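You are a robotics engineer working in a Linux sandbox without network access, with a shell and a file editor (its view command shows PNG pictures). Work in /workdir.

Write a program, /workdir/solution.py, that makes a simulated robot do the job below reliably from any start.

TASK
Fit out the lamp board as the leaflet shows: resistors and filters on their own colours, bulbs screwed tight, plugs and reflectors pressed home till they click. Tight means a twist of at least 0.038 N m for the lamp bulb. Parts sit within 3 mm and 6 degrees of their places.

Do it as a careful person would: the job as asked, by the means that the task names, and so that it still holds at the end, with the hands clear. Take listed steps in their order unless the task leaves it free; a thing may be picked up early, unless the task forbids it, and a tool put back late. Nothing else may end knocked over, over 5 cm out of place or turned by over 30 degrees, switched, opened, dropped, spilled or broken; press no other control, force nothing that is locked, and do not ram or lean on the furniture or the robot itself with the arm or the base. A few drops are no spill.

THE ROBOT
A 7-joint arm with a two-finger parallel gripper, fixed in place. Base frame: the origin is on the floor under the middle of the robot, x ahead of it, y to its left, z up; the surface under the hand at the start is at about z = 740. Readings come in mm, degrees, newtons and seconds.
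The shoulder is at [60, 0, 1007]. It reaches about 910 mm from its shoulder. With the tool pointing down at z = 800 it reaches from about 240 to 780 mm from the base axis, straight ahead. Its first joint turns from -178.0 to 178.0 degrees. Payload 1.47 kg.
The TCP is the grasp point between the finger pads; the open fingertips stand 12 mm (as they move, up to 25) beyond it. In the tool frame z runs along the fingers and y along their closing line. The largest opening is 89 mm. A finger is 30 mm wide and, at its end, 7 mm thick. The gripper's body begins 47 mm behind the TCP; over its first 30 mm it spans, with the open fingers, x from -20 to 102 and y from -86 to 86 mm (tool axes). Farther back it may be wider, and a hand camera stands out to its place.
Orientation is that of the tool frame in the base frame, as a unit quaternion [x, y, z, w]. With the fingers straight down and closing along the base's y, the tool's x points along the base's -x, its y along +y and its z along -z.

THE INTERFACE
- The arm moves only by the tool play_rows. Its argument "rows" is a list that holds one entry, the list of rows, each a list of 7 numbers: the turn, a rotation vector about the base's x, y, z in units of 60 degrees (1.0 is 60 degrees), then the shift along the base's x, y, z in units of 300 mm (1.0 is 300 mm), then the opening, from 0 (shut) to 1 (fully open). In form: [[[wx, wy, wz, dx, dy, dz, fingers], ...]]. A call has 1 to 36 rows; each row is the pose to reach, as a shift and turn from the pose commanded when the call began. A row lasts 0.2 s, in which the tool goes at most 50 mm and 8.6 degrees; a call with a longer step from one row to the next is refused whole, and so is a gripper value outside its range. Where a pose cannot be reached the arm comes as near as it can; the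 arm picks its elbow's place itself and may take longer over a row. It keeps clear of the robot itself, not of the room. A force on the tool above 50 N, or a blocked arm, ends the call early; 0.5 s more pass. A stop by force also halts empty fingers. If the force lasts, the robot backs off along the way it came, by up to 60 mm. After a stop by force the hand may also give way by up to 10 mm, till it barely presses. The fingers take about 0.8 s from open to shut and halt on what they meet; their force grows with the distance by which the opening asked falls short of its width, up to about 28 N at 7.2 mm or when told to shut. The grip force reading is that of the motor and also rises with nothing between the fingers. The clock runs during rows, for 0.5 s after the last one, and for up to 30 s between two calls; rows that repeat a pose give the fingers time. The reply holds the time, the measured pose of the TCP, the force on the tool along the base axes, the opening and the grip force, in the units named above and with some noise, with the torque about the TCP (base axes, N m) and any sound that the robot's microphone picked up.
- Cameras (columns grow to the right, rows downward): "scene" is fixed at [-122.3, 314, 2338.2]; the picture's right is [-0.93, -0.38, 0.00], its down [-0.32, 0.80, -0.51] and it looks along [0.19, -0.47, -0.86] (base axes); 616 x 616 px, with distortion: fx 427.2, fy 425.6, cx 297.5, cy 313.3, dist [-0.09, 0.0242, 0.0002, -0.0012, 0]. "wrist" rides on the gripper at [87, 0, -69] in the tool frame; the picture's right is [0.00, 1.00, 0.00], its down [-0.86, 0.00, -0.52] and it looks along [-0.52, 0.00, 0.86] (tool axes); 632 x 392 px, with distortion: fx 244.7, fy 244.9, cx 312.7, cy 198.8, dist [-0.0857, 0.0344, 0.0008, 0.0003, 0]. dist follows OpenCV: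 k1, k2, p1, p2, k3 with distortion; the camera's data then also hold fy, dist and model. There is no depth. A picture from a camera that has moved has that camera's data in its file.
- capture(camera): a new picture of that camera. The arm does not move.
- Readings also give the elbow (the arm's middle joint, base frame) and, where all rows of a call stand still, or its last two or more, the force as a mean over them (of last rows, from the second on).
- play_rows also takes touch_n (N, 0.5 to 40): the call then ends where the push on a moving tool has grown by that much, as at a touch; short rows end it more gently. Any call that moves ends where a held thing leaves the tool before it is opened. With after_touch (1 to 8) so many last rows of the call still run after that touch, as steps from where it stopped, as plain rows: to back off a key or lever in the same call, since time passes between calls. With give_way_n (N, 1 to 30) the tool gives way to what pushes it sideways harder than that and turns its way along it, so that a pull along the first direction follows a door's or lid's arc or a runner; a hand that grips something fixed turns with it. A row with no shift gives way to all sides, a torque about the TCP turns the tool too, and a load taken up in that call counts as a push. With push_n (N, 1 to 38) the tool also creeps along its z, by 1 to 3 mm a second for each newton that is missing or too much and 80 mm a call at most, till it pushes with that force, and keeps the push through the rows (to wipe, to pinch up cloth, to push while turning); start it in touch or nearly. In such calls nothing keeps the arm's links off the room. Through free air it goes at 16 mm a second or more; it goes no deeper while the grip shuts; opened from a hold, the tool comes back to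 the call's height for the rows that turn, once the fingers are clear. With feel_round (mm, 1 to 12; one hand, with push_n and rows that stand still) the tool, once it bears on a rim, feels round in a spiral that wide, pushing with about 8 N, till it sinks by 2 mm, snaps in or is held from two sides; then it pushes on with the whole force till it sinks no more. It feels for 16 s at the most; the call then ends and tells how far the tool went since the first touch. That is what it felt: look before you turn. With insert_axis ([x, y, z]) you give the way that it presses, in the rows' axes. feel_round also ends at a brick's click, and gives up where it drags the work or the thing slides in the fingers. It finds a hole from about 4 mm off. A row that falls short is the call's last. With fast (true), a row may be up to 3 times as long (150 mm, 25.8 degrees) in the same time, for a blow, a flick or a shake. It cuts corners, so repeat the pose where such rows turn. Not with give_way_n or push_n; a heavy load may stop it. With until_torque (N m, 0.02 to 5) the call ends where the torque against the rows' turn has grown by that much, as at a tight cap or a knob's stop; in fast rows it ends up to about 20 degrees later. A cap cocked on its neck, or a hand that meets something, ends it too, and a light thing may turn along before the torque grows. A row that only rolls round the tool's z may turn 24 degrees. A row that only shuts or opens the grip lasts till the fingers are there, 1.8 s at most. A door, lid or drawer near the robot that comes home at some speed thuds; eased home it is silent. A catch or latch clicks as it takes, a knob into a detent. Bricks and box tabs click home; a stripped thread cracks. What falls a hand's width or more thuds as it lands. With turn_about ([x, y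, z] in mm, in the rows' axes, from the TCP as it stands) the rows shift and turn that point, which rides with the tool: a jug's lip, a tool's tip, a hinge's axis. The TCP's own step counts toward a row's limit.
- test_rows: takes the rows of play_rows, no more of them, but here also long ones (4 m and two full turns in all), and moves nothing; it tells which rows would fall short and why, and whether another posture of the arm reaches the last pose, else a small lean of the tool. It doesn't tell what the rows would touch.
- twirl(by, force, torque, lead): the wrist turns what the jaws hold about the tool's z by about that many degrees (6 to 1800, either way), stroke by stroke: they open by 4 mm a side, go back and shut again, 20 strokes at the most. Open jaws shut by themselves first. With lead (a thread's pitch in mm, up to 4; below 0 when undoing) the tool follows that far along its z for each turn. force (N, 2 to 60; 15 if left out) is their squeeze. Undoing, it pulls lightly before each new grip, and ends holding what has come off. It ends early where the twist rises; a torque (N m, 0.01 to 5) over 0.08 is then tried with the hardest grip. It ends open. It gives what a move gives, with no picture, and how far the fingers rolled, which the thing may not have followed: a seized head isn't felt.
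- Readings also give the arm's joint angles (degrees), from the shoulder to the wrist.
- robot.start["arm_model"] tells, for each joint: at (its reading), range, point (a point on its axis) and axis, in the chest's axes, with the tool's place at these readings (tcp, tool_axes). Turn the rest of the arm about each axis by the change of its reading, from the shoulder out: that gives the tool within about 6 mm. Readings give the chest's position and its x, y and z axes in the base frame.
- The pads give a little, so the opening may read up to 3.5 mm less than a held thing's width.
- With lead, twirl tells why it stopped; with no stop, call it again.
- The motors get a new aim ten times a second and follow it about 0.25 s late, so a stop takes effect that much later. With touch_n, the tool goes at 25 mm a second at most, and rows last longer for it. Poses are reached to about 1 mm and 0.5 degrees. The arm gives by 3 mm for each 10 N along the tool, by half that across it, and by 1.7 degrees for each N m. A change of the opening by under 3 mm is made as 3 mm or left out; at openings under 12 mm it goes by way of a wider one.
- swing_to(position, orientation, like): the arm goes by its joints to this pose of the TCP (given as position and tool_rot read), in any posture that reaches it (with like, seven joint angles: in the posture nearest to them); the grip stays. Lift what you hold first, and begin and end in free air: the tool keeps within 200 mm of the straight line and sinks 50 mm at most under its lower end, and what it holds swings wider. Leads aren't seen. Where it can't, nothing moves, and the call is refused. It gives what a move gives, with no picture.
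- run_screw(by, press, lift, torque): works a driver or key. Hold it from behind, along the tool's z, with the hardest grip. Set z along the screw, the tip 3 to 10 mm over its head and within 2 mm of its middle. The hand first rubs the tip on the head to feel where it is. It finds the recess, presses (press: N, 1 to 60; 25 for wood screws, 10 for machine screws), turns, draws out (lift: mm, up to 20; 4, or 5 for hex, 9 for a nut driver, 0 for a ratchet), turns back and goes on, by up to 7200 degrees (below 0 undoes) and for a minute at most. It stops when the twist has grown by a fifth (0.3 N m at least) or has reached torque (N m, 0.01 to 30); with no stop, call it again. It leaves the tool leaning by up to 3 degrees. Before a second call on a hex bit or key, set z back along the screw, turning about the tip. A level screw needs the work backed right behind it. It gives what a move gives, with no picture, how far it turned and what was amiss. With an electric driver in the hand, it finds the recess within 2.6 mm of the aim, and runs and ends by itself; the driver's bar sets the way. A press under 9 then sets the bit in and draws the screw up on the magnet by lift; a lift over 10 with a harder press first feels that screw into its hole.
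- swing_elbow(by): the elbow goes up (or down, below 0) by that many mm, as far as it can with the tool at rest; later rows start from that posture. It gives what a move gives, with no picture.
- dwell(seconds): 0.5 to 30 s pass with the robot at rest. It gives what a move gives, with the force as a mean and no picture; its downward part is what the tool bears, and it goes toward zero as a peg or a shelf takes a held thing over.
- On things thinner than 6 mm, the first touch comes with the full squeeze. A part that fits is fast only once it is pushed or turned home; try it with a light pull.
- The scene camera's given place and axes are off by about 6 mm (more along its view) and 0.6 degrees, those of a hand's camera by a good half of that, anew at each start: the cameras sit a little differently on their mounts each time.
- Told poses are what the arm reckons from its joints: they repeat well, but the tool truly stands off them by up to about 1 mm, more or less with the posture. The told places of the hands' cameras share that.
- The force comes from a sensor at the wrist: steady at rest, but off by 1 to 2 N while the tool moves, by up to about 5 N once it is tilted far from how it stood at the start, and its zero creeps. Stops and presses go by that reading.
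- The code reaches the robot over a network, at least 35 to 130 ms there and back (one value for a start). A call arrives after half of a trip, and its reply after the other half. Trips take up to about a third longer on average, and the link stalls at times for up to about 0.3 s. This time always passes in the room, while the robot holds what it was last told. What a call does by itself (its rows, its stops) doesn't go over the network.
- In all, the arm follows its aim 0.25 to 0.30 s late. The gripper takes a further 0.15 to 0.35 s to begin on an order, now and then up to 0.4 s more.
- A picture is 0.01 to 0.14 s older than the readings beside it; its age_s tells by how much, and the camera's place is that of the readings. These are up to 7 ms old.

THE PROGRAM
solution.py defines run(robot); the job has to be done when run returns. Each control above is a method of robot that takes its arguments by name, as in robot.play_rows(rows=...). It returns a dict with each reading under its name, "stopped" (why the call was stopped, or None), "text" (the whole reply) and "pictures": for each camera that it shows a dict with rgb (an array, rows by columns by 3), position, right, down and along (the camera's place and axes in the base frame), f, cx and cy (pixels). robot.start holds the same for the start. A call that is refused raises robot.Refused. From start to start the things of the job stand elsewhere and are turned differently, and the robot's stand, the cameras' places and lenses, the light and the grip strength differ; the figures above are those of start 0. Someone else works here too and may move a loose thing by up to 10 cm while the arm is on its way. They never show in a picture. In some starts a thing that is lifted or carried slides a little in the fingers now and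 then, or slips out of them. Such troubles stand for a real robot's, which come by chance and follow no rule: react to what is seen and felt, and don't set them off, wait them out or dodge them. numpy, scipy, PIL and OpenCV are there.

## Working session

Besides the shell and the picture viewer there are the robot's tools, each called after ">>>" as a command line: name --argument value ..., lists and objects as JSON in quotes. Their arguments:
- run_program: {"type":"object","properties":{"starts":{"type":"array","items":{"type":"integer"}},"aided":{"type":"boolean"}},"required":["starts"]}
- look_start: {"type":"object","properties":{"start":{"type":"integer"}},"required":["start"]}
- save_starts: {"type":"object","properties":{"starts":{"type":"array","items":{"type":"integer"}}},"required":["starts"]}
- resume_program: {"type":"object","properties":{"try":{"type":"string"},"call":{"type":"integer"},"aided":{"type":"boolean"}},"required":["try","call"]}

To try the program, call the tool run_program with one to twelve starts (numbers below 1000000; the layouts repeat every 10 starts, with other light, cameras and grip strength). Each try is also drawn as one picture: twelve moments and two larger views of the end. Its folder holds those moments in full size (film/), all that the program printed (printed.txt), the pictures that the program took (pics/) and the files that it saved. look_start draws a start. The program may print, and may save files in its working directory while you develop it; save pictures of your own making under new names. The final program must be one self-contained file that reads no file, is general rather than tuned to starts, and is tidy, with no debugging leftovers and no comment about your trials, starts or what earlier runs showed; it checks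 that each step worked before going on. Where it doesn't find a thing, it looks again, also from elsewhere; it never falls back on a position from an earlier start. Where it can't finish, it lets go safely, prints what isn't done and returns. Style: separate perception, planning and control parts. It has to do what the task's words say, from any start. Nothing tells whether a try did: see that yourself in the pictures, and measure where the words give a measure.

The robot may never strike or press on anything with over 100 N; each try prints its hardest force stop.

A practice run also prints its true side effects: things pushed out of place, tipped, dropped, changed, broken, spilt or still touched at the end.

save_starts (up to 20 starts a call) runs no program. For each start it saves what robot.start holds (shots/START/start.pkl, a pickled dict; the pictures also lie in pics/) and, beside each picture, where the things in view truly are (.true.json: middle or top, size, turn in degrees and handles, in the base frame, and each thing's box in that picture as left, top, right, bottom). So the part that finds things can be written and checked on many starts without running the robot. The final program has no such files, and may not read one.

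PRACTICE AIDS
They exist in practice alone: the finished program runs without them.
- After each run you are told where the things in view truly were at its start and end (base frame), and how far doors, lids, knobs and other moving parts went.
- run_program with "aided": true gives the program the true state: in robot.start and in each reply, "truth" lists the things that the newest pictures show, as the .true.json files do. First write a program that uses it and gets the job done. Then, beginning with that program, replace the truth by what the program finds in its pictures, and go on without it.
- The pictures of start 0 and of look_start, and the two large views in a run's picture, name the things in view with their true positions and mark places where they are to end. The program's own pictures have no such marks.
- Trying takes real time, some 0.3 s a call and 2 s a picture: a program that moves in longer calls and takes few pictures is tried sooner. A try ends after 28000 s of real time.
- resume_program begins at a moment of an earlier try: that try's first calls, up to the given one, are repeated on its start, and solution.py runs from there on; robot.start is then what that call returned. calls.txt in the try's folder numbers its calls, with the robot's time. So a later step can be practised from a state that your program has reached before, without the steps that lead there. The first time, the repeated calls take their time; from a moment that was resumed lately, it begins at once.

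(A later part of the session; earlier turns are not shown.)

```bash
cd /workdir/dev/src; cat 00_head.py 10_kit.py 20_view.py
```

```text
"""Fit out the lamp board in the leaflet's order: bulbs, reflectors, filters, resistors, links.

Parts of this file:
  geometry    frames, and the sizes of the kit and of the hand
  perception  finds the board, the racks, the parts and the clutter in wrist pictures
  planning    arm kinematics, collision checks, grasps and paths
  control     moves, guarded descents, presses
  job         the steps, each with its check and its way to recover

Lengths are in mm, angles in degrees, forces in N. A pose is a 4 x 4 matrix.
"""
import itertools
from collections import Counter
from contextlib import suppress
from dataclasses import dataclass, field
from functools import cached_property, lru_cache

import cv2
import numpy as np
from scipy.spatial import ConvexHull
from scipy.spatial.transform import Rotation


# ======================================================================================
# Geometry
# ======================================================================================

UP = np.array([0.0, 0.0, 1.0])


def frame(position=(0, 0, 0), rotation=None):
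    pose = np.eye(4)
    pose[:3, 3] = position
    if rotation is not None:
        pose[:3, :3] = rotation
    return pose


def shift(x, y, z):
    return frame((x, y, z))


def turn(axis, angle):
    """A turn about the x, y or z axis, as a pose."""
    i, j = {"x": (1, 2), "y": (2, 0), "z": (0, 1)}[axis]
    c, s = np.cos(np.radians(angle)), np.sin(np.radians(angle))
    pose = np.eye(4)
    pose[i, i], pose[i, j], pose[j, i], pose[j, j] = c, -s, s, c
    return pose


def twist(step):
    """The pose of a shift (first three numbers) and a rotation vector (last three)."""
    return frame(step[:3], cv2.Rodrigues(np.radians(np.asarray(step[3:], float)))[0])


def inverse(pose):
    return frame(-pose[:3, :3].T @ pose[:3, 3], pose[:3, :3].T)


def apply(pose, points):
    return np.asarray(points, float) @ pose[:3, :3].T + pose[:3, 3]


def moved(pose, offset):
    """The pose shifted along the base axes."""
    return frame(offset) @ pose


def unit(vectors):
    vectors = np.asarray(vectors, float)
    return vectors / np.maximum(np.linalg.norm(vectors, axis=-1, keepdims=True), 1e-9)


def heading(vector):
    return float(np.degrees(np.arctan2(vector[1], vector[0])))


def wrap(angle):
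    return (angle + 180.0) % 360.0 - 180.0


def turn_between(a, b):
    """The rotation vector, in base axes, that takes pose a's orientation to pose b's."""
    return Rotation.from_matrix(b[:3, :3] @ a[:3, :3].T).as_rotvec(degrees=True)


def distance(a, b):
    return float(np.linalg.norm(a[:3, 3] - b[:3, 3]))


def between(a, b, count):
    """Evenly spaced poses on the straight way from a (left out) to b."""
    offset, rotation = b[:3, 3] - a[:3, 3], np.radians(turn_between(a, b))
    return [frame(a[:3, 3] + offset * k / count,
                  cv2.Rodrigues(rotation * k / count)[0] @ a[:3, :3])
            for k in range(1, count + 1)]


def hand_turn(yaw, lean=0.0):
    """The hand pointing down with its camera towards yaw; a positive lean raises the camera."""
    return turn("z", yaw) @ turn("y", -lean) @ turn("x", 180)


def box_corners(low, high):
    return np.array(list(itertools.product(*zip(low, high))), float)


def finger_reach(gap):
    """How far the fingertips stand beyond the TCP at this opening."""
    return float(np.interp(gap, [0, 8, 16, 24, 34, 40, 50, 70, 89],
                           [24.4, 25.0, 25.2, 25.2, 24.6, 24.2, 23.0, 18.7, 12.1]))



# ======================================================================================
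# Geometry: the kit and the hand
# ======================================================================================

def block(length, width, low, high):
    return box_corners((-length / 2, -width / 2, low), (length / 2, width / 2, high))


def bevelled(corners, bevel):
    """A box about the origin with its edges broken."""
    return np.vstack([corners - bevel * np.sign(corners) * (1 - axis) for axis in np.eye(3)])


def drum(*sections):
    """The corners of a round body on the z axis, from (radius, height) pairs."""
    return np.vstack([circle(radius, 20) + height * UP for radius, height in sections])


def circle(radius, count):
    angles = np.linspace(0, 2 * np.pi, count, endpoint=False)
    return radius * np.c_[np.cos(angles), np.sin(angles), np.zeros(count)]


def ring_marks(centre, radius, count):
    """Marks are rows of a point on a line and the direction across that line."""
    return np.hstack([centre + circle(radius, count), circle(1, count)])


def line_marks(xs, ys, across):
    return np.array([[x, y, 0, *across, 0] for x in xs for y in ys], float)


@dataclass(frozen=True, eq=False)
class Grip:
    """A way to hold a part."""

    place: np.ndarray       # a frame in the part; the pads close along its x
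    face: tuple             # the size along its y and z of what they bear on
    width: float
    least: float            # the width once the part has given way to the pads
    cost: float = 0.0

    @property
    def patch(self):
        """Points on the section half-way between the pads."""
        steps = np.linspace(-0.5, 0.5, 7)
        return np.array([(0, y * self.face[0], z * self.face[1]) for y in steps for z in steps])


@dataclass(frozen=True, eq=False)
class Kind:
    """A kind of thing, made of convex pieces: first its body, then what sticks out of it."""

    name: str
    pieces: list
    rests: list = ()            # (turn about x, turn about y, height) of the ways it can lie
    grips: list = ()
    marks: np.ndarray = None    # lines on it that contrast with their ground
    round: bool = False

    @property
    def body(self):
        return self.pieces[0]

    @cached_property
    def corners(self):
        return np.vstack(self.pieces)

    @cached_property
    def boxes(self):
        """The middles and the half sizes of the boxes round the pieces."""
        return (np.array([(piece.max(0) + piece.min(0)) / 2 for piece in self.pieces]),
                np.array([np.ptp(piece, axis=0) / 2 for piece in self.pieces]))


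LANES = (-75.0, 0.0, 75.0)                      # board x of the three circuits
LAMP_Y, RESISTOR_Y, LINK_Y = 56.0, -18.0, -66.0
RING_RADIUS, HOLDER_HEIGHT, PIN_X = 25.75, 12.0, 9.5
RACK_SEATS = [(x, y) for x in (-60.0, 0.0, 60.0) for y in (-45.0, 45.0)]

# The frames of the board and of the racks lie in the middle of their tops.
BOARD = Kind(
    "board",
    [block(240, 200, -32, 0)] + [drum((11, 0), (11, HOLDER_HEIGHT)) + (x, LAMP_Y, 0) for x in LANES],
    marks=np.vstack(
        [ring_marks((x, LAMP_Y, 0), RING_RADIUS, 12) for x in LANES]
        + [line_marks(LANES, (22, 14, 6, -38, -45, -85), (1, 0))]
        + [line_marks((x - 13, x + 13), (-6, -17, -29), (1, 0)) for x in LANES]
        + [line_marks((-92, -60, -45, -30, -15, 15, 30, 45, 60, 92), (-92, 92), (0, 1))]))
PLUG_RACK = Kind(
    "plug rack", [block(180, 190, -22, 0)],
    marks=np.vstack([line_marks([x], (y - PIN_X, y + PIN_X), across)
                     for x, y in RACK_SEATS for across in ((1, 0), (0, 1))]))
BULB_RACK = Kind("bulb rack", [block(220, 240, -19, 0)])
# The leaflet leans back along x from its foot; it is modelled as a flight of steps.
LEAFLET = Kind("leaflet", [box_corners((x, -225, 0), (195, 225, 22.5 + 2 * x)) for x in range(0, 122, 11)])

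# A part's frame lies in the middle of its body; its z points up once it is fitted.
PLUG = Kind("plug",
            [bevelled(block(34, 16, -12.3, 12.3), 1.0)]
            + [drum((1.9, -25.3), (1.9, -12.3)) + (x, 0, 0) for x in (-PIN_X, PIN_X)],
            rests=[(90, 0, 8.0), (0, 0, 12.3), (0, 90, 17.0)],
            grips=[Grip(frame(), (13, 21), 34, 34), Grip(turn("z", 90), (30, 21), 16, 16),
                   Grip(shift(0, 0, -6.5) @ turn("y", 90), (6, 24), 38, 34, cost=1.5)])
BULB = Kind("bulb",
            [drum((8, -14.1), (8, 7.5), (6.3, 11.5), (3, 14.1)), drum((4.8, -24.1), (4.8, -14.1))],
            rests=[(90, 0, 8.0), (0, 0, 14.1)], round=True,
            grips=[Grip(shift(0, 0, -3.3), (5, 21), 16, 16),
                   Grip(shift(0, 0, -5) @ turn("y", 90), (7, 7), 38, 16, cost=1.5)])
FILTER = Kind("filter", [drum((21.5, -6.8), (22, 4), (18.5, 7.5)), drum((18, -13.5), (18, -6.8))],
              rests=[(0, 0, 13.5), (180, 0, 7.5), (90, 0, 22.0)], round=True,
              grips=[Grip(shift(0, 0, -2), (12, 12), 44, 44)])
REFLECTOR = Kind("reflector", [drum((18.5, -26), (22, 26))], rests=[(0, 0, 26.0)],
                 grips=[Grip(shift(0, 0, 15), (12, 22), 44, 44)],
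                 marks=ring_marks((0, 0, 26), 21, 24), round=True)

COLOURS = ("red", "green", "blue")


def is_printed(points):
    """Which points of the board's top, in its frame, are on or close by its lines and holders."""
    x, y = np.abs(points[..., :1] - LANES).min(-1), points[..., 1]
    radius = np.hypot(x, y - LAMP_Y)
    return ((radius < 15) | (np.abs(radius - RING_RADIUS) < 3.5) | (x < 3.5) | (np.abs(np.abs(y) - 92) < 3)
            | (np.abs(x - 13) < 3.5) & (np.abs(y - RESISTOR_Y) < 18))


@dataclass(eq=False)
class Thing:
    kind: Kind
    colour: str
    pose: np.ndarray
    match: float = 1.0      # how well the pictures bear out the pose, 0 to 1

    def __str__(self):
        return f"{self.colour} {self.kind.name}"

    @property
    def position(self):
        return self.pose[:3, 3]

    @property
    def tilt(self):
        return float(np.degrees(np.arccos(np.clip(self.pose[2, 2], -1, 1))))

    def at(self, pose, match=1.0):
        return Thing(self.kind, self.colour, pose, match)


PAD_HALF_WIDTH = 15.0
CAMERA_MOUNT = frame((87, 0, -69), np.array([[0, 1, 0], [-0.856, 0, -0.517], [-0.517, 0, 0.856]]).T)


def finger_pieces(gap):
    """The two fingers with their knuckles, as convex pieces in the tool frame."""
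    inner, tip, outer = gap / 2, finger_reach(gap), 55 + 0.36 * gap
    outlines = [
        (PAD_HALF_WIDTH, [(inner, tip), (inner + 7, tip), (inner + 7, tip - 39), (inner, tip - 39)]),
        (8, [(inner + 7, tip - 15), (inner + 13, tip - 19), (inner + 13, tip - 39), (inner + 7, tip - 39)]),
        (17, [(inner + 1, tip - 38), (inner + 18, tip - 38), (outer, -37), (outer, -60), (inner + 1, -60)]),
    ]
    return [np.array([(x, side * y, z) for x in (-half, half) for y, z in outline])
            for half, outline in outlines for side in (-1, 1)]


def hand_pieces(gap):
    """The whole hand: fingers, palm, camera and the body up to the wrist."""
    outer = 55 + 0.36 * gap
    return finger_pieces(gap) + [box_corners((-21, -outer, -85), (21, outer, -46)),
                                 box_corners((20, -24, -115), (104, 24, -71)),
                                 drum((42, -72), (57, -86), (57, -260))]


# ======================================================================================
# Perception: pictures
# ======================================================================================

@dataclass
class Eye:
    """What has been learnt about the wrist camera."""

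    correction: np.ndarray = field(default_factory=frame)     # from its told to its true pose
    white: np.ndarray = field(default_factory=lambda: np.full(3, 200.0))


def disc(radius):
    return cv2.getStructuringElement(cv2.MORPH_ELLIPSE, (2 * radius + 1, 2 * radius + 1))


def sample(image, pixels):
    """The image at an array of pixel positions of any shape."""
    flat = np.asarray(pixels, np.float32).reshape(-1, 2)
    rows = np.resize(flat, (len(flat) // 1000 + 1, 1000, 2))
    values = cv2.remap(image, rows, None, cv2.INTER_LINEAR, borderMode=cv2.BORDER_REPLICATE)
    return values.reshape(-1, *image.shape[2:])[:len(flat)].reshape(pixels.shape[:-1] + image.shape[2:])


def fill_hull(image, pixels, value):
    hull = cv2.convexHull(np.round(np.clip(pixels, -3000, 3000)).astype(np.int32))
    cv2.fillConvexPoly(image, hull, value)


def in_sight(origin, points, things):
    """Which of the points no thing hides from an eye at the origin."""
    middles = np.vstack([apply(thing.pose, thing.kind.boxes[0]) for thing in things]) - origin
    halves = np.vstack([thing.kind.boxes[1] for thing in things])
    axes = np.array([thing.pose[:3, :3] for thing in things for _ in thing.kind.pieces])
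    rays = points - origin
    grazing = np.sqrt(np.maximum(np.sum(middles ** 2 - halves ** 2, axis=1), 0))
    ray, box = np.nonzero(unit(rays) @ middles.T > grazing)
    way = np.einsum("ki,kij->kj", rays[ray], axes[box]) + 1e-9
    middle = np.einsum("ki,kij->kj", middles, axes)[box] / way
    half = np.abs(halves[box] / way)
    enter, leave = (middle - half).max(1), (middle + half).min(1)
    return np.bincount(ray[(enter < leave) & (enter < 0.99)], minlength=len(rays)) == 0


class View:
    """One wrist picture and the place that it was taken from."""

    def __init__(self, picture, gap, eye):
        axes = np.array([picture["right"], picture["down"], picture["along"]], float).T
        self.told = frame(picture["position"], Rotation.from_matrix(axes).as_matrix())
        self.rgb, self.gap, self.eye = picture["rgb"], gap, eye
        self.focal = np.array([picture["f"], picture.get("fy", picture["f"])])
        self.centre = np.array([picture["cx"], picture["cy"]])
        self.distortion = picture.get("dist", np.zeros(5))
        self.develop()

    def develop(self):
        """Works out all that depends on what is known of the camera."""
        self.pose = self.told @ self.eye.correction
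        self.colours = cv2.GaussianBlur(self.rgb.astype(np.float32), (0, 0), 0.6)
        self.colours /= self.eye.white.astype(np.float32)
        self.images = {}
        covered = np.zeros(self.rgb.shape[:2], np.uint8)
        for piece in finger_pieces(self.gap):
            fill_hull(covered, self.project(apply(self.told @ inverse(CAMERA_MOUNT), piece)), 1)
        covered[[0, -1]] = covered[:, [0, -1]] = covered[-22:] = 1
        self.open = 1 - cv2.dilate(covered, disc(4)).astype(np.float32)

    @property
    def origin(self):
        return self.pose[:3, 3]

    def project(self, points):
        local = (points - self.origin) @ self.pose[:3, :3]
        depth = np.maximum(local[..., 2], 1.0)
        x, y = np.clip(local[..., 0] / depth, -3, 3), np.clip(local[..., 1] / depth, -3, 3)
        k1, k2, p1, p2, k3 = self.distortion
        r = x * x + y * y
        gain = 1 + r * (k1 + r * (k2 + r * k3))
        return self.centre + self.focal * np.stack([x * gain + 2 * p1 * x * y + p2 * (r + 2 * x * x),
                                                    y * gain + 2 * p2 * x * y + p1 * (r + 2 * y * y)], -1)

    def read(self, name, points):
        """One of the images that likeness() makes, at these points of the room."""
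        if name not in self.images:
            self.images[name] = likeness(self.colours, name)
        return sample(self.images[name], self.project(points))

    def sees(self, points, things=()):
        """Which of the points are in the picture and hidden by neither the hand nor the things."""
        seen = sample(self.open, self.project(points)) > 0.5
        if things:
            seen[seen] = in_sight(self.origin, points[seen], things)
        return seen

    def sees_plainly(self, points, things):
        """Like sees(), but leaves out what lies against the board's print, holders or dark sides."""
        seen = self.sees(points, things)
        for board in (thing for thing in things if thing.kind is BOARD):
            start, ends = apply(inverse(board.pose), self.origin), apply(inverse(board.pose), points)
            top, foot = (start + (ends - start) * (level - start[2]) / (ends - start)[..., 2:] for level in (0, -32))
            on_top, on_foot = (np.all(np.abs(spots[..., :2]) < BOARD.body.max(0)[:2] + margin, axis=-1)
                               for spots, margin in ((top, -1), (foot, 2)))
            seen &= ~np.where(on_top, is_printed(top), on_foot)
        return seen

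    def outline(self, corners, count):
        """Points on the silhouette of a convex piece, and the outward directions there."""
        loop = corners[cv2.convexHull(self.project(corners).astype(np.float32), returnPoints=False)[:, 0]]
        edges = np.roll(loop, -1, 0) - loop
        normals = np.cross(edges, unit(loop - self.origin))
        lengths = np.linalg.norm(normals, axis=1) + 1e-9
        ends = np.cumsum(lengths)
        steps = (np.arange(count) + 0.5) * ends[-1] / count
        index = np.searchsorted(ends, steps)
        points = loop[index] + edges[index] * (1 - (ends[index] - steps) / lengths[index])[:, None]
        normals = unit(normals[index])
        return points, normals * np.sign(np.sum(normals * (points - corners.mean(0))))


def likeness(colours, name):
    """An image that is higher on the named colour than around it, by about 1 or more.

    The name "foreign" marks all that has not the colour of the table.
    """
    red, green, blue = cv2.split(colours)
    darkest, brightest = cv2.min(cv2.min(red, green), blue), cv2.max(cv2.max(red, green), blue)
    if name == "red":
        return np.clip((red - green - 0.8 * np.abs(green - blue)) / (0.1 + 0.2 * red), 0, 1.3)
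    if name == "green":
        return np.clip((green - cv2.max(red, blue)) / (0.05 + 0.16 * green), 0, 1.3)
    if name == "blue":
        return np.clip((blue - cv2.max(red, green)) / (0.07 + 0.2 * blue), 0, 1.3)
    if name == "black":
        return np.clip((0.62 - brightest - 2 * np.maximum(blue - red - 0.04, 0)) / 0.25, -0.3, 1.4)
    if name == "wood":
        return np.clip((green - blue) / (0.02 + 0.2 * green), 0, 1.2) * (red < 1.5 * green) * (red > green)
    if name == "white":
        return darkest / 0.08
    if name == "colours":
        return colours
    if name == "bright line":
        return np.minimum(cv2.morphologyEx(darkest, cv2.MORPH_TOPHAT, disc(4)) / 0.2, 1)
    if name == "dark line":
        return np.minimum(cv2.morphologyEx(darkest, cv2.MORPH_BLACKHAT, disc(5)) / 0.3, 1)
    red, green, blue = cv2.split(cv2.GaussianBlur(colours, (0, 0), 2.0))
    grey = (green < 0.64) & (blue > 0.985 * green)
    return (grey | (np.abs(red / green - 1.015) > 0.075) | (blue > 1.04 * green)).astype(np.float32)
```

```bash
cd /workdir/dev/src; cat 22_fit.py 24_find.py 26_parts.py
```

```text
# ======================================================================================
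# Perception: fitting a thing's pose to pictures
# ======================================================================================

ON_LEVEL = [0, 1, 5]            # the shifts and turns that a fit may make
UPRIGHT = [0, 1, 2, 5]
FREE = [0, 1, 2, 3, 4, 5]


def outline_sightings(view, thing, others, reach):
    """Where the picture shows the thing's silhouette.

    Gives the points that should show, the normals of the planes in which the camera sees them,
    how far off these planes they are seen, and how clearly (0 to 1).
    """
    points, normals = view.outline(apply(thing.pose, thing.kind.body), 48)
    shown = view.sees_plainly(points + 2 * normals, others) & view.sees(points - 2 * normals, others)
    points, normals = points[shown], normals[shown]
    steps = np.linspace(-reach, reach, 21)
    lines = points[:, None] + normals[:, None] * steps[:, None]

    def fall(name, width):
        inner, outer = view.read(name, np.array([lines - width * normals[:, None], lines + width * normals[:, None]]))
        return inner - outer

    contrast = np.clip(fall(thing.colour, 1.8), 0, 1)
    sharpness = np.linalg.norm(fall("colours", 0.6), axis=-1) * contrast
    weights = np.maximum(sharpness - 0.6 * sharpness.max(1, keepdims=True, initial=0), 0) + 1e-9
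    weights /= weights.sum(1, keepdims=True)
    return points, normals, weights @ steps, np.minimum(np.sum(weights * contrast, 1) / 0.6, 1)


def mark_sightings(view, thing, others, reach):
    """Where the picture shows the lines on the thing; gives the same as outline_sightings."""
    points = apply(thing.pose, thing.kind.marks[:, :3])
    across = thing.kind.marks[:, 3:] @ thing.pose[:3, :3].T
    reach += 3.5
    shown = view.sees(points + reach * across, others) & view.sees(points - reach * across, others)
    points, across = points[shown], across[shown]
    steps = np.linspace(-reach, reach, 41)
    profiles = view.read("white", points[:, None] + across[:, None] * steps[:, None])
    profiles *= 1 if thing.kind is REFLECTOR else -1
    ground = np.maximum(profiles[:, :14].min(1), profiles[:, -14:].min(1))[:, None]
    if thing.kind is not REFLECTOR:
        ground = np.maximum(profiles[:, :3].mean(1), profiles[:, -3:].mean(1))[:, None]
    peaks = (profiles - ground).max(1, keepdims=True, initial=1e-6)
    weights = np.maximum(profiles - ground - 0.25 * peaks, 0) + 1e-9
    normals = unit(np.cross(np.cross(across, thing.pose[:3, 2]), points - view.origin))
    offsets = weights @ steps / weights.sum(1) * np.sum(normals * across, 1)
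    return points, normals, offsets, np.clip(peaks[:, 0] / 1.2 - 0.3, 0, 1)


def sightings(views, thing, others, reach, find=None):
    find = find or (outline_sightings if thing.kind.marks is None else mark_sightings)
    return [np.concatenate(column) for column in zip(*(find(view, thing, others, reach) for view in views))]


def leverage(points, normals, centre):
    """How far the points move along their normals for each shift, and each turn about centre."""
    return np.hstack([normals, np.radians(np.cross(points - centre, normals))])


def robust_solution(matrix, offsets, clearness, scale):
    """The damped least-squares step that makes up the offsets, with outliers weighted down."""
    step = np.zeros(matrix.shape[1])
    for _ in range(5):
        weighted = matrix.T * clearness / (1 + ((offsets - matrix @ step) / scale) ** 2)
        step = np.linalg.solve(weighted @ matrix + 0.03 * np.eye(len(step)), weighted @ offsets)
    return step


def nudged(pose, step):
    """The pose after a shift along and a turn about the base axes through its own origin."""
    return frame(pose[:3, 3] + step[:3], twist(step)[:3, :3] @ pose[:3, :3])


def refine(views, thing, others, freedom=ON_LEVEL, reaches=(4.5, 3.0, 2.2), find=None):
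    """A copy of the thing with its pose fitted to the views, and its match set."""
    fitted = thing.at(thing.pose)
    for reach in reaches:
        points, normals, offsets, clearness = sightings(views, fitted, others, reach, find)
        step = np.zeros(6)
        step[freedom] = robust_solution(leverage(points, normals, fitted.position)[:, freedom],
                                        offsets, clearness, reach / 3)
        fitted.pose = nudged(fitted.pose, step)
    _, _, offsets, clearness = sightings(views, fitted, others, 2.5, find)
    fitted.match = float(np.sum(clearness * np.exp(-(offsets / 1.6) ** 2)) / max(len(offsets) + 4, 24))
    return fitted


def calibrate(views, board, others):
    """Finds the camera's true pose on the hand and the board's pose from views of its print.

    The board's height is taken as it is given.
    """
    eye = views[0].eye
    for reach in (4.5, 4.5, 3.0, 2.0, 2.0):
        rows, offsets, clearness = [], [], []
        for view in views:
            points, normals, offset, clear = mark_sightings(view, board, others, reach)
            rows.append(np.hstack([leverage(points, normals, board.position)[:, ON_LEVEL],
                                   -leverage(points, normals, view.origin) @ np.kron(np.eye(2), view.pose[:3, :3])]))
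            offsets.append(offset)
            clearness.append(clear)
        step = robust_solution(np.vstack(rows), np.concatenate(offsets), np.concatenate(clearness), reach / 4)
        board.pose = nudged(board.pose, np.array([step[0], step[1], 0, 0, 0, step[2]]))
        eye.correction = eye.correction @ twist(step[3:])
        for view in views:
            view.develop()


# ======================================================================================
# Perception: the board, the racks and the clutter
# ======================================================================================

class Grid:
    """Square cells over the part of the table that the arm can work on."""

    LOW, HIGH = np.array([150.0, -640.0]), np.array([990.0, 640.0])

    def __init__(self, cell):
        self.cell = cell
        self.shape = tuple(((self.HIGH - self.LOW) / cell).astype(int)[::-1])

    def points(self, height):
        rows, columns = np.indices(self.shape)
        return np.dstack([self.LOW + self.cell * np.dstack([columns, rows]), np.broadcast_to(height, self.shape)])

    def pixels(self, points):
        return (points[..., :2] - self.LOW) / self.cell


MAP = Grid(3.0)


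def mosaic(views, name, points, things=()):
    """The mean of an image over the views that see each point; a lone view counts for less."""
    total, count = np.zeros(points.shape[:-1]), np.zeros(points.shape[:-1])
    for view in views:
        seen = view.sees_plainly(points, things)
        total[seen] += view.read(name, points[seen])
        count += seen
    return (total / (count + 0.3)).astype(np.float32)


def best_overlay(image, spots, weights, yaws):
    """The level pose at which the weighted spots cover the most of a mosaic."""
    half = int(np.linalg.norm(spots, axis=1).max() / MAP.cell) + 1
    best = (-np.inf, None)
    for yaw in yaws:
        kernel = np.zeros((2 * half + 1, 2 * half + 1), np.float32)
        cells = np.round(apply(turn("z", yaw), spots) / MAP.cell).astype(int) + half
        np.add.at(kernel, (cells[:, 1], cells[:, 0]), weights)
        _, score, _, cell = cv2.minMaxLoc(cv2.filter2D(image, -1, kernel, borderType=cv2.BORDER_CONSTANT))
        if score > best[0]:
            best = (score, shift(*(MAP.LOW + MAP.cell * np.array(cell)), 0) @ turn("z", yaw))
    return best[1]


def find_board(views, table, others=()):
    top = table - BOARD.body[:, 2].min()
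    ink = cv2.GaussianBlur(mosaic(views, "dark line", MAP.points(top)), (0, 0), 0.8)
    points, across = BOARD.marks[:, :3], BOARD.marks[:, 3:]
    pose = best_overlay(ink, np.vstack([points, points + 7 * across, points - 7 * across]),
                        np.repeat([1, -0.5, -0.5], len(points)), np.arange(0, 360, 3))
    return refine(views, Thing(BOARD, "white", moved(pose, top * UP)), others, reaches=(4.5, 4.5, 3.0))


def paper_white(views, board):
    """The colour that the board's blank paper has in the pictures."""
    blank = apply(board.pose, line_marks((-37, 37), range(-80, 20, 10), (1, 0))[:, :3])
    return np.median(np.vstack([sample(view.rgb, view.project(blank[view.sees(blank)])) for view in views]), 0)


def lane_colours(views, board):
    """The colour of each lane, read from the rings round the lamp holders."""
    rings = np.array([apply(board.pose, circle(RING_RADIUS, 24) + (x, LAMP_Y, 0)) for x in LANES])
    shares = {colour: mosaic(views, colour, rings).mean(1) for colour in COLOURS}
    return max(itertools.permutations(COLOURS),
               key=lambda order: sum(shares[colour][lane] for lane, colour in enumerate(order)))


def find_rack(views, kind, table, others):
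    top = table - kind.body[:, 2].min()
    points = MAP.points(top)
    wood = mosaic(views, "wood", points)
    for other in others:
        if other.kind in (BOARD, PLUG_RACK, BULB_RACK):
            wood[covers(other, points, 4.0)] = 0
    half = kind.body.max(0)
    spots = line_marks(np.arange(-141, 142, 3), np.arange(-141, 142, 3), (1, 0))[:, :3]
    outside = (np.abs(spots) - half)[:, :2].max(1)
    near = outside < 16
    pose = best_overlay(wood - 0.5, spots[near], np.where(outside[near] < 0, 1.0, -1.0), np.arange(0, 90, 3))
    fits = [refine(views, Thing(kind, "wood", moved(pose, top * UP) @ turn("z", yaw)), others,
                   reaches=(12, 8, 4, 3), find=outline_sightings) for yaw in (0, 90)]
    if kind.marks is not None:
        fits = [refine(views, fit, others) for fit in fits]
    return max(fits, key=lambda fit: fit.match)


def covers(thing, points, margin=0.0):
    """Which points lie over or under the body of a level thing."""
    local, body = apply(inverse(thing.pose), points)[..., :2], thing.kind.body[:, :2]
    return np.all((local > body.min(0) - margin) & (local < body.max(0) + margin), axis=-1)


def find_racks(views, table, board):
    """The plug rack and the bulb rack."""
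    pairs = []
    for kinds in itertools.permutations((PLUG_RACK, BULB_RACK)):
        first = find_rack(views, kinds[0], table, [board])
        pairs.append({rack.kind: rack for rack in (first, find_rack(views, kinds[1], table, [board, first]))})
    best = max(pairs, key=lambda pair: sum(rack.match for rack in pair.values()))
    return best[PLUG_RACK], best[BULB_RACK]


def find_leaflet(views, table, others):
    """The leaflet, from the straight line of its foot, which has print behind it."""
    lines = cv2.GaussianBlur(mosaic(views, "dark line", MAP.points(table), others), (0, 0), 0.7)
    spots = line_marks((0, -8, 40, 60, 80), np.arange(-208, 209, 4), (1, 0))[:, :3]
    weights = np.repeat([1, -1, 0.15, 0.15, 0.15], len(spots) // 5)
    pose = best_overlay(lines, spots, weights, np.arange(-45, 45.5, 1.0))
    return Thing(LEAFLET, "white", moved(pose, table * UP))


def clutter_votes(views, table, things):
    """A map that is positive where the views show something else than the bare table."""
    points = MAP.points(table)
    return sum(view.sees(points, things) * np.where(view.read("foreign", points) > 0.5, 1, -2) for view in views)


# ======================================================================================
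# Perception: the parts
# ======================================================================================

KIT = ([(REFLECTOR, "white")] * 3 + [(kind, colour) for colour in COLOURS for kind in (FILTER, PLUG)]
       + [(PLUG, "black")] * 3 + [(BULB, "white")] * 3)
LEAST_MATCH = 0.33


@dataclass
class Scene:
    """All that is known of the table and what is on it."""

    table: float
    board: Thing
    lanes: tuple
    plug_rack: Thing
    bulb_rack: Thing
    leaflet: Thing
    votes: np.ndarray       # for clutter, on the map
    parts: list = field(default_factory=list)
    doubts: list = field(default_factory=list)      # spots where a closer look or a grasp found nothing

    @property
    def furniture(self):
        return [self.board, self.plug_rack, self.bulb_rack]

    @property
    def clutter(self):
        """A map of the wide patches where neither the bare table nor the kit has been seen."""
        points = MAP.points(self.table)
        kit = np.any([covers(thing, points, 12.0) for thing in self.furniture + [self.leaflet]], axis=0)
        return cv2.morphologyEx(((self.votes >= 0) & ~kit).astype(np.uint8), cv2.MORPH_OPEN, disc(9)) > 0

    def others(self, *left_out):
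        return [thing for thing in self.furniture + self.parts if thing not in left_out]

    def floor(self, points):
        """The points on the tops under these points."""
        heights = np.full(points.shape[:-1], self.table)
        for thing in self.furniture:
            heights[covers(thing, points)] = thing.position[2]
        return np.concatenate([points[..., :2], heights[..., None]], -1)

    def is_in_open(self, part):
        """Whether a part lies on the free strip of table between the robot and the kit."""
        return part.position[0] < 420 and part.position[2] < self.table + 30

    def doubt(self, thing):
        """What is taken off a thing's match for the times that nothing was found where it seems to be."""
        return 0.12 * sum(np.linalg.norm(thing.position - spot) < 15 for spot in self.doubts)

    def seats(self):
        """The poses of plugs that stand in the rack."""
        return [self.plug_rack.pose @ shift(x, y, PLUG.body[:, 2].max()) @ turn("z", 90) for x, y in RACK_SEATS]

    def sockets(self):
        """The poses of plugs that are home in the board."""
        return [self.board.pose @ shift(x, y, PLUG.body[:, 2].max()) @ turn("z", 90)
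                for y in (RESISTOR_Y, LINK_Y) for x in LANES]

    def open_ground(self):
        """A map of where parts may lie."""
        points = MAP.points(self.table)
        return ((cv2.dilate(self.clutter.astype(np.uint8), disc(4)) == 0) & ~covers(self.leaflet, points, 3.0)
                & (points[..., 0] > 280) & (np.hypot(points[..., 0], points[..., 1]) < 920))


def best_views(views, point, others, count):
    """The views that show a point from nearest and steepest."""
    def coarseness(view):
        way = view.origin - point
        return np.linalg.norm(way) ** 3 / way[2] ** 2
    return sorted((view for view in views if view.sees(point[None], others)[0]), key=coarseness)[:count]


def best_shift(views, thing, others):
    """How well the thing's silhouette can be laid on edges by a small level shift, and that pose."""
    shifts = line_marks(np.arange(-10, 11, 2.5), np.arange(-10, 11, 2.5), (1, 0))[:, :3]
    total, count = np.zeros(len(shifts)), 5 * len(views)
    for view in views:
        points, normals = view.outline(apply(thing.pose, thing.kind.body), 28)
        points = points + shifts[:, None]
        shown = view.sees_plainly(points + 1.8 * normals, others)
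        inner, outer = view.read(thing.colour, np.array([points - 1.8 * normals, points + 1.8 * normals]))
        total += np.sum(np.clip(inner - outer, -0.5, 0.9) * shown, axis=1)
        count += shown.sum(1)
    scores = total / count
    return scores.max(), moved(thing.pose, shifts[scores.argmax()])


def fullness(views, thing, others):
    """The share of the thing's silhouette that is filled with its colour."""
    filled = []
    for view in views:
        points, normals = view.outline(apply(thing.pose, thing.kind.body), 24)
        inner = np.vstack([thing.position + share * (points - thing.position) for share in (0.3, 0.55, 0.8)])
        inner = inner[view.sees(inner, others)]
        ground = np.median(view.read(thing.colour, points + 3 * normals))
        filled.extend(np.clip((view.read(thing.colour, inner) - ground) / 0.3, 0, 1) * (view.read("wood", inner) < 0.8))
    return float(np.mean(filled)) if filled else 0.0


def plainness(views, plug, others):
    """The share of a plug's faces that shows one even shade of its colour, and the mark on its top."""
    total, count = 0.0, 1.0
    for view, axis, side in itertools.product(views, range(3), (-1, 1)):
        spans = [[side * half] if k == axis else np.linspace(2.6 - half, half - 2.6, 5)
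                 for k, half in enumerate(PLUG.boxes[1][0])]
        face = np.array(list(itertools.product(*spans)))
        points = apply(plug.pose, face)
        facing = side * unit(view.origin - points[12]) @ plug.pose[:3, axis]
        shown = view.sees(points, others) & ((axis != 2) | (np.abs(face[:, 1]) > 5))
        if facing < 0.2 or shown.sum() < 4:
            continue
        colours = view.read("colours", points[shown])
        shade = np.median(colours, axis=0)
        even = np.exp(-(np.linalg.norm(colours - shade, axis=1) / (0.05 + 0.16 * shade.max())) ** 2)
        scores = even * np.clip(view.read(plug.colour, points[shown]) / 0.3, 0, 1)
        total, count = total + facing * scores.sum(), count + facing * len(scores)
        if axis == 2 and side > 0 and facing > 0.4:
            mark = points[[7, 12, 17]]
            bright = view.read("colours", mark[view.sees(mark, others)]).min(1) - shade.min()
            total, count = total + 3 * facing * np.clip(bright / 0.1, 0, 1).sum(), count + 3 * facing * len(bright)
    return total / count


def fit_body(views, thing, others, freedom=ON_LEVEL, reaches=(4.5, 3.0, 2.2)):
    fitted = refine(views, thing, others, freedom, reaches)
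    if thing.kind is PLUG:
        ends = [fitted.at(fitted.pose @ turn("x", half_turn)) for half_turn in (0, 180)]
        fitted.match *= max(plainness(views, end, others) for end in ends)
    elif thing.kind is not REFLECTOR:
        fitted.match *= fullness(views, fitted, others)
    return fitted


def tail_evidence(views, thing, others):
    """How clearly the pictures show a part's pins or screw where its pose puts them, 0 to 1."""
    total, count = 0.0, 6
    for view, piece in itertools.product(views, thing.kind.pieces[1:]):
        middle, radius = piece.mean(0), np.ptp(piece[:, 0]) / 2
        axis = apply(thing.pose, middle + np.linspace(-4, 3, 6)[:, None] * UP)
        body = cv2.convexHull(view.project(apply(thing.pose, thing.kind.body)).astype(np.float32))
        shown = view.sees(axis, others)
        shown &= [cv2.pointPolygonTest(body, pixel, True) < -1.5 for pixel in view.project(axis).tolist()]
        across = unit(np.cross(thing.pose[:3, 2], axis[0] - view.origin))
        profiles = view.read("white", axis[shown, None] + np.linspace(-1, 1, 9)[:, None] * (radius + 2.5) * across)
        total += np.minimum(np.abs(np.diff(profiles, 2)).mean(1) / 0.7, 1).sum()
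        count += shown.sum()
    return total / count


def fit_part(views, kind, colour, spot, scene, others, may_lean=True):
    """The best pose of a part that lies near a spot."""
    spot = scene.floor(spot)
    views = best_views(views, spot + 14 * UP, others, 3)
    if not views:
        return Thing(kind, colour, frame(spot), 0.0)

    def best_of(about_x, about_y, height=None):
        rest = turn("x", about_x) @ turn("y", about_y)
        height = height or -apply(rest, kind.corners)[:, 2].min()
        span = 1 if kind.round and about_x % 180 == 0 else 180 if kind is PLUG and about_x % 90 == 0 else 360
        tries = [best_shift(views, Thing(kind, colour, shift(*spot + height * UP) @ turn("z", yaw) @ rest), others)
                 for yaw in range(0, span, 15)]
        return Thing(kind, colour, max(tries, key=lambda attempt: attempt[0])[1])

    def is_propped(fit):
        corners = apply(fit.pose, kind.corners)
        return ((corners - scene.floor(corners))[:, 2].min() > -5 and corners[:, 2].min() < spot[2] + 5
                and any(covers(other, corners, 5.0).any() for other in others))

    def merit(fit):
        if kind in (PLUG, BULB):
            return fit.match + 0.25 * tail_evidence(views, fit, others)
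        return fit.match + 0.1 * (fit.tilt < 1)

    def right_way_round(fit):
        flipped = fit.at(fit.pose @ turn("x", 180), fit.match)
        if kind not in (PLUG, BULB):
            return fit
        if fit.tilt < 1:
            holes = scene.seats() + scene.sockets()
            return fit if kind is BULB or any(distance(fit.pose, hole) < 9 for hole in holes) else flipped
        return max(fit, fit_body(views, flipped, others) if kind is BULB else flipped, key=merit)

    fits = [fit_body(views, best_of(*rest), others) for rest in kind.rests
            if kind is not BULB or rest[0] == 90 or covers(scene.bulb_rack, spot)]
    best = max(map(right_way_round, fits), key=merit)
    if may_lean and kind is not REFLECTOR and len(views) > 1 and best.match < 0.5:
        starts = fits + [best_of(tilt, 0) for tilt in (35, 60, 120, 145) if kind is PLUG]
        leaning = [right_way_round(fit_body(views, start, others, FREE, (6, 5, 4, 3, 3, 2.2))) for start in starts]
        best = max([best] + [fit for fit in leaning if merit(fit) > merit(best) + 0.12 and is_propped(fit)], key=merit)
    return best


def capsule_map(views, points, others):
    """A mosaic of how much each place looks like a bulb: pale, and darker on all sides."""
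    total, count = np.zeros(MAP.shape, np.float32), np.full(MAP.shape, 0.3, np.float32)
    core, surround = [(-6, 0), (0, 0), (6, 0)], [(-20, 0), (20, 0), (-7, -11), (7, -11), (-7, 11), (7, 11)]
    for view in views:
        flat = cv2.GaussianBlur(view.read("white", points), (0, 0), 0.5)
        best = np.zeros_like(flat)
        for yaw in range(0, 180, 20):
            shifted = [cv2.warpAffine(flat, np.c_[np.eye(2), turn("z", yaw)[:2, :2] @ spot / MAP.cell], MAP.shape[::-1])
                       for spot in core + surround]
            best = np.maximum(best, np.mean(shifted[:3], 0) - np.max(shifted[3:], 0))
        weight = view.sees_plainly(points, others) * unit(view.origin - points)[..., 2] ** 4
        total += weight * np.minimum(best, 1.5) * (view.read("wood", points) < 0.8)
        count += weight
    return total / count


def likely_spots(views, kind, colour, scene, others, ground):
    """The places on the ground where the views show something of a part's look."""
    floor = scene.floor(MAP.points(0))
    if kind is REFLECTOR:
        ring = cv2.circle(np.zeros((21, 21), np.float32), (10, 10), 7, 1.0)
        image = cv2.filter2D(mosaic(views, "bright line", floor + 52 * UP), -1, ring / ring.sum()) / 0.18
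    elif kind is BULB:
        image = cv2.GaussianBlur(capsule_map(views, floor + 11 * UP, others), (0, 0), 0.7) / 0.25
    else:
        image = np.clip(mosaic(views, colour, floor + 11 * UP, others), 0, 1)
        image = cv2.GaussianBlur(image, (0, 0), 4.0 if kind is FILTER else 2.0) / 0.45
    image *= ground
    found = (image >= cv2.dilate(image, disc(4))) & (image > 1)
    return floor[found][np.argsort(-image[found])[:9]]


def overlap(a, b):
    """Whether two parts are too near each other to be two things."""
    return distance(a.pose, b.pose) < 0.9 * (a.kind.boxes[1][0].min() + b.kind.boxes[1][0].min()) or any(
        np.all(np.abs(apply(inverse(p.pose), q.position)) < p.kind.boxes[1][0] + 2) for p, q in ((a, b), (b, a)))


def find_parts(views, wanted, scene, others, ground):
    """As many of the wanted (kind, colour) parts as the views show on the ground."""
    wanted, found = list(wanted), []
    for colour, is_reflector in dict.fromkeys((colour, kind is REFLECTOR) for kind, colour in wanted):
        fits = []
        for kind in dict.fromkeys(k for k, c in wanted if c == colour and (k is REFLECTOR) == is_reflector):
            for spot in likely_spots(views, kind, colour, scene, others + found, ground):
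                if is_reflector:
                    fits.append(refine(views, Thing(kind, colour, shift(*spot + 26 * UP)), others))
                else:
                    fits.append(fit_part(views, kind, colour, spot, scene, others + found, may_lean=False))
        for fit in fits:
            fit.match -= scene.doubt(fit)
        for fit in sorted(fits, key=lambda fit: -fit.match):
            parts = [thing for thing in others + found if thing not in scene.furniture]
            if fit.match > LEAST_MATCH and (fit.kind, colour) in wanted and not any(overlap(fit, part) for part in parts):
                wanted.remove((fit.kind, colour))
                found.append(fit)
    return found
```

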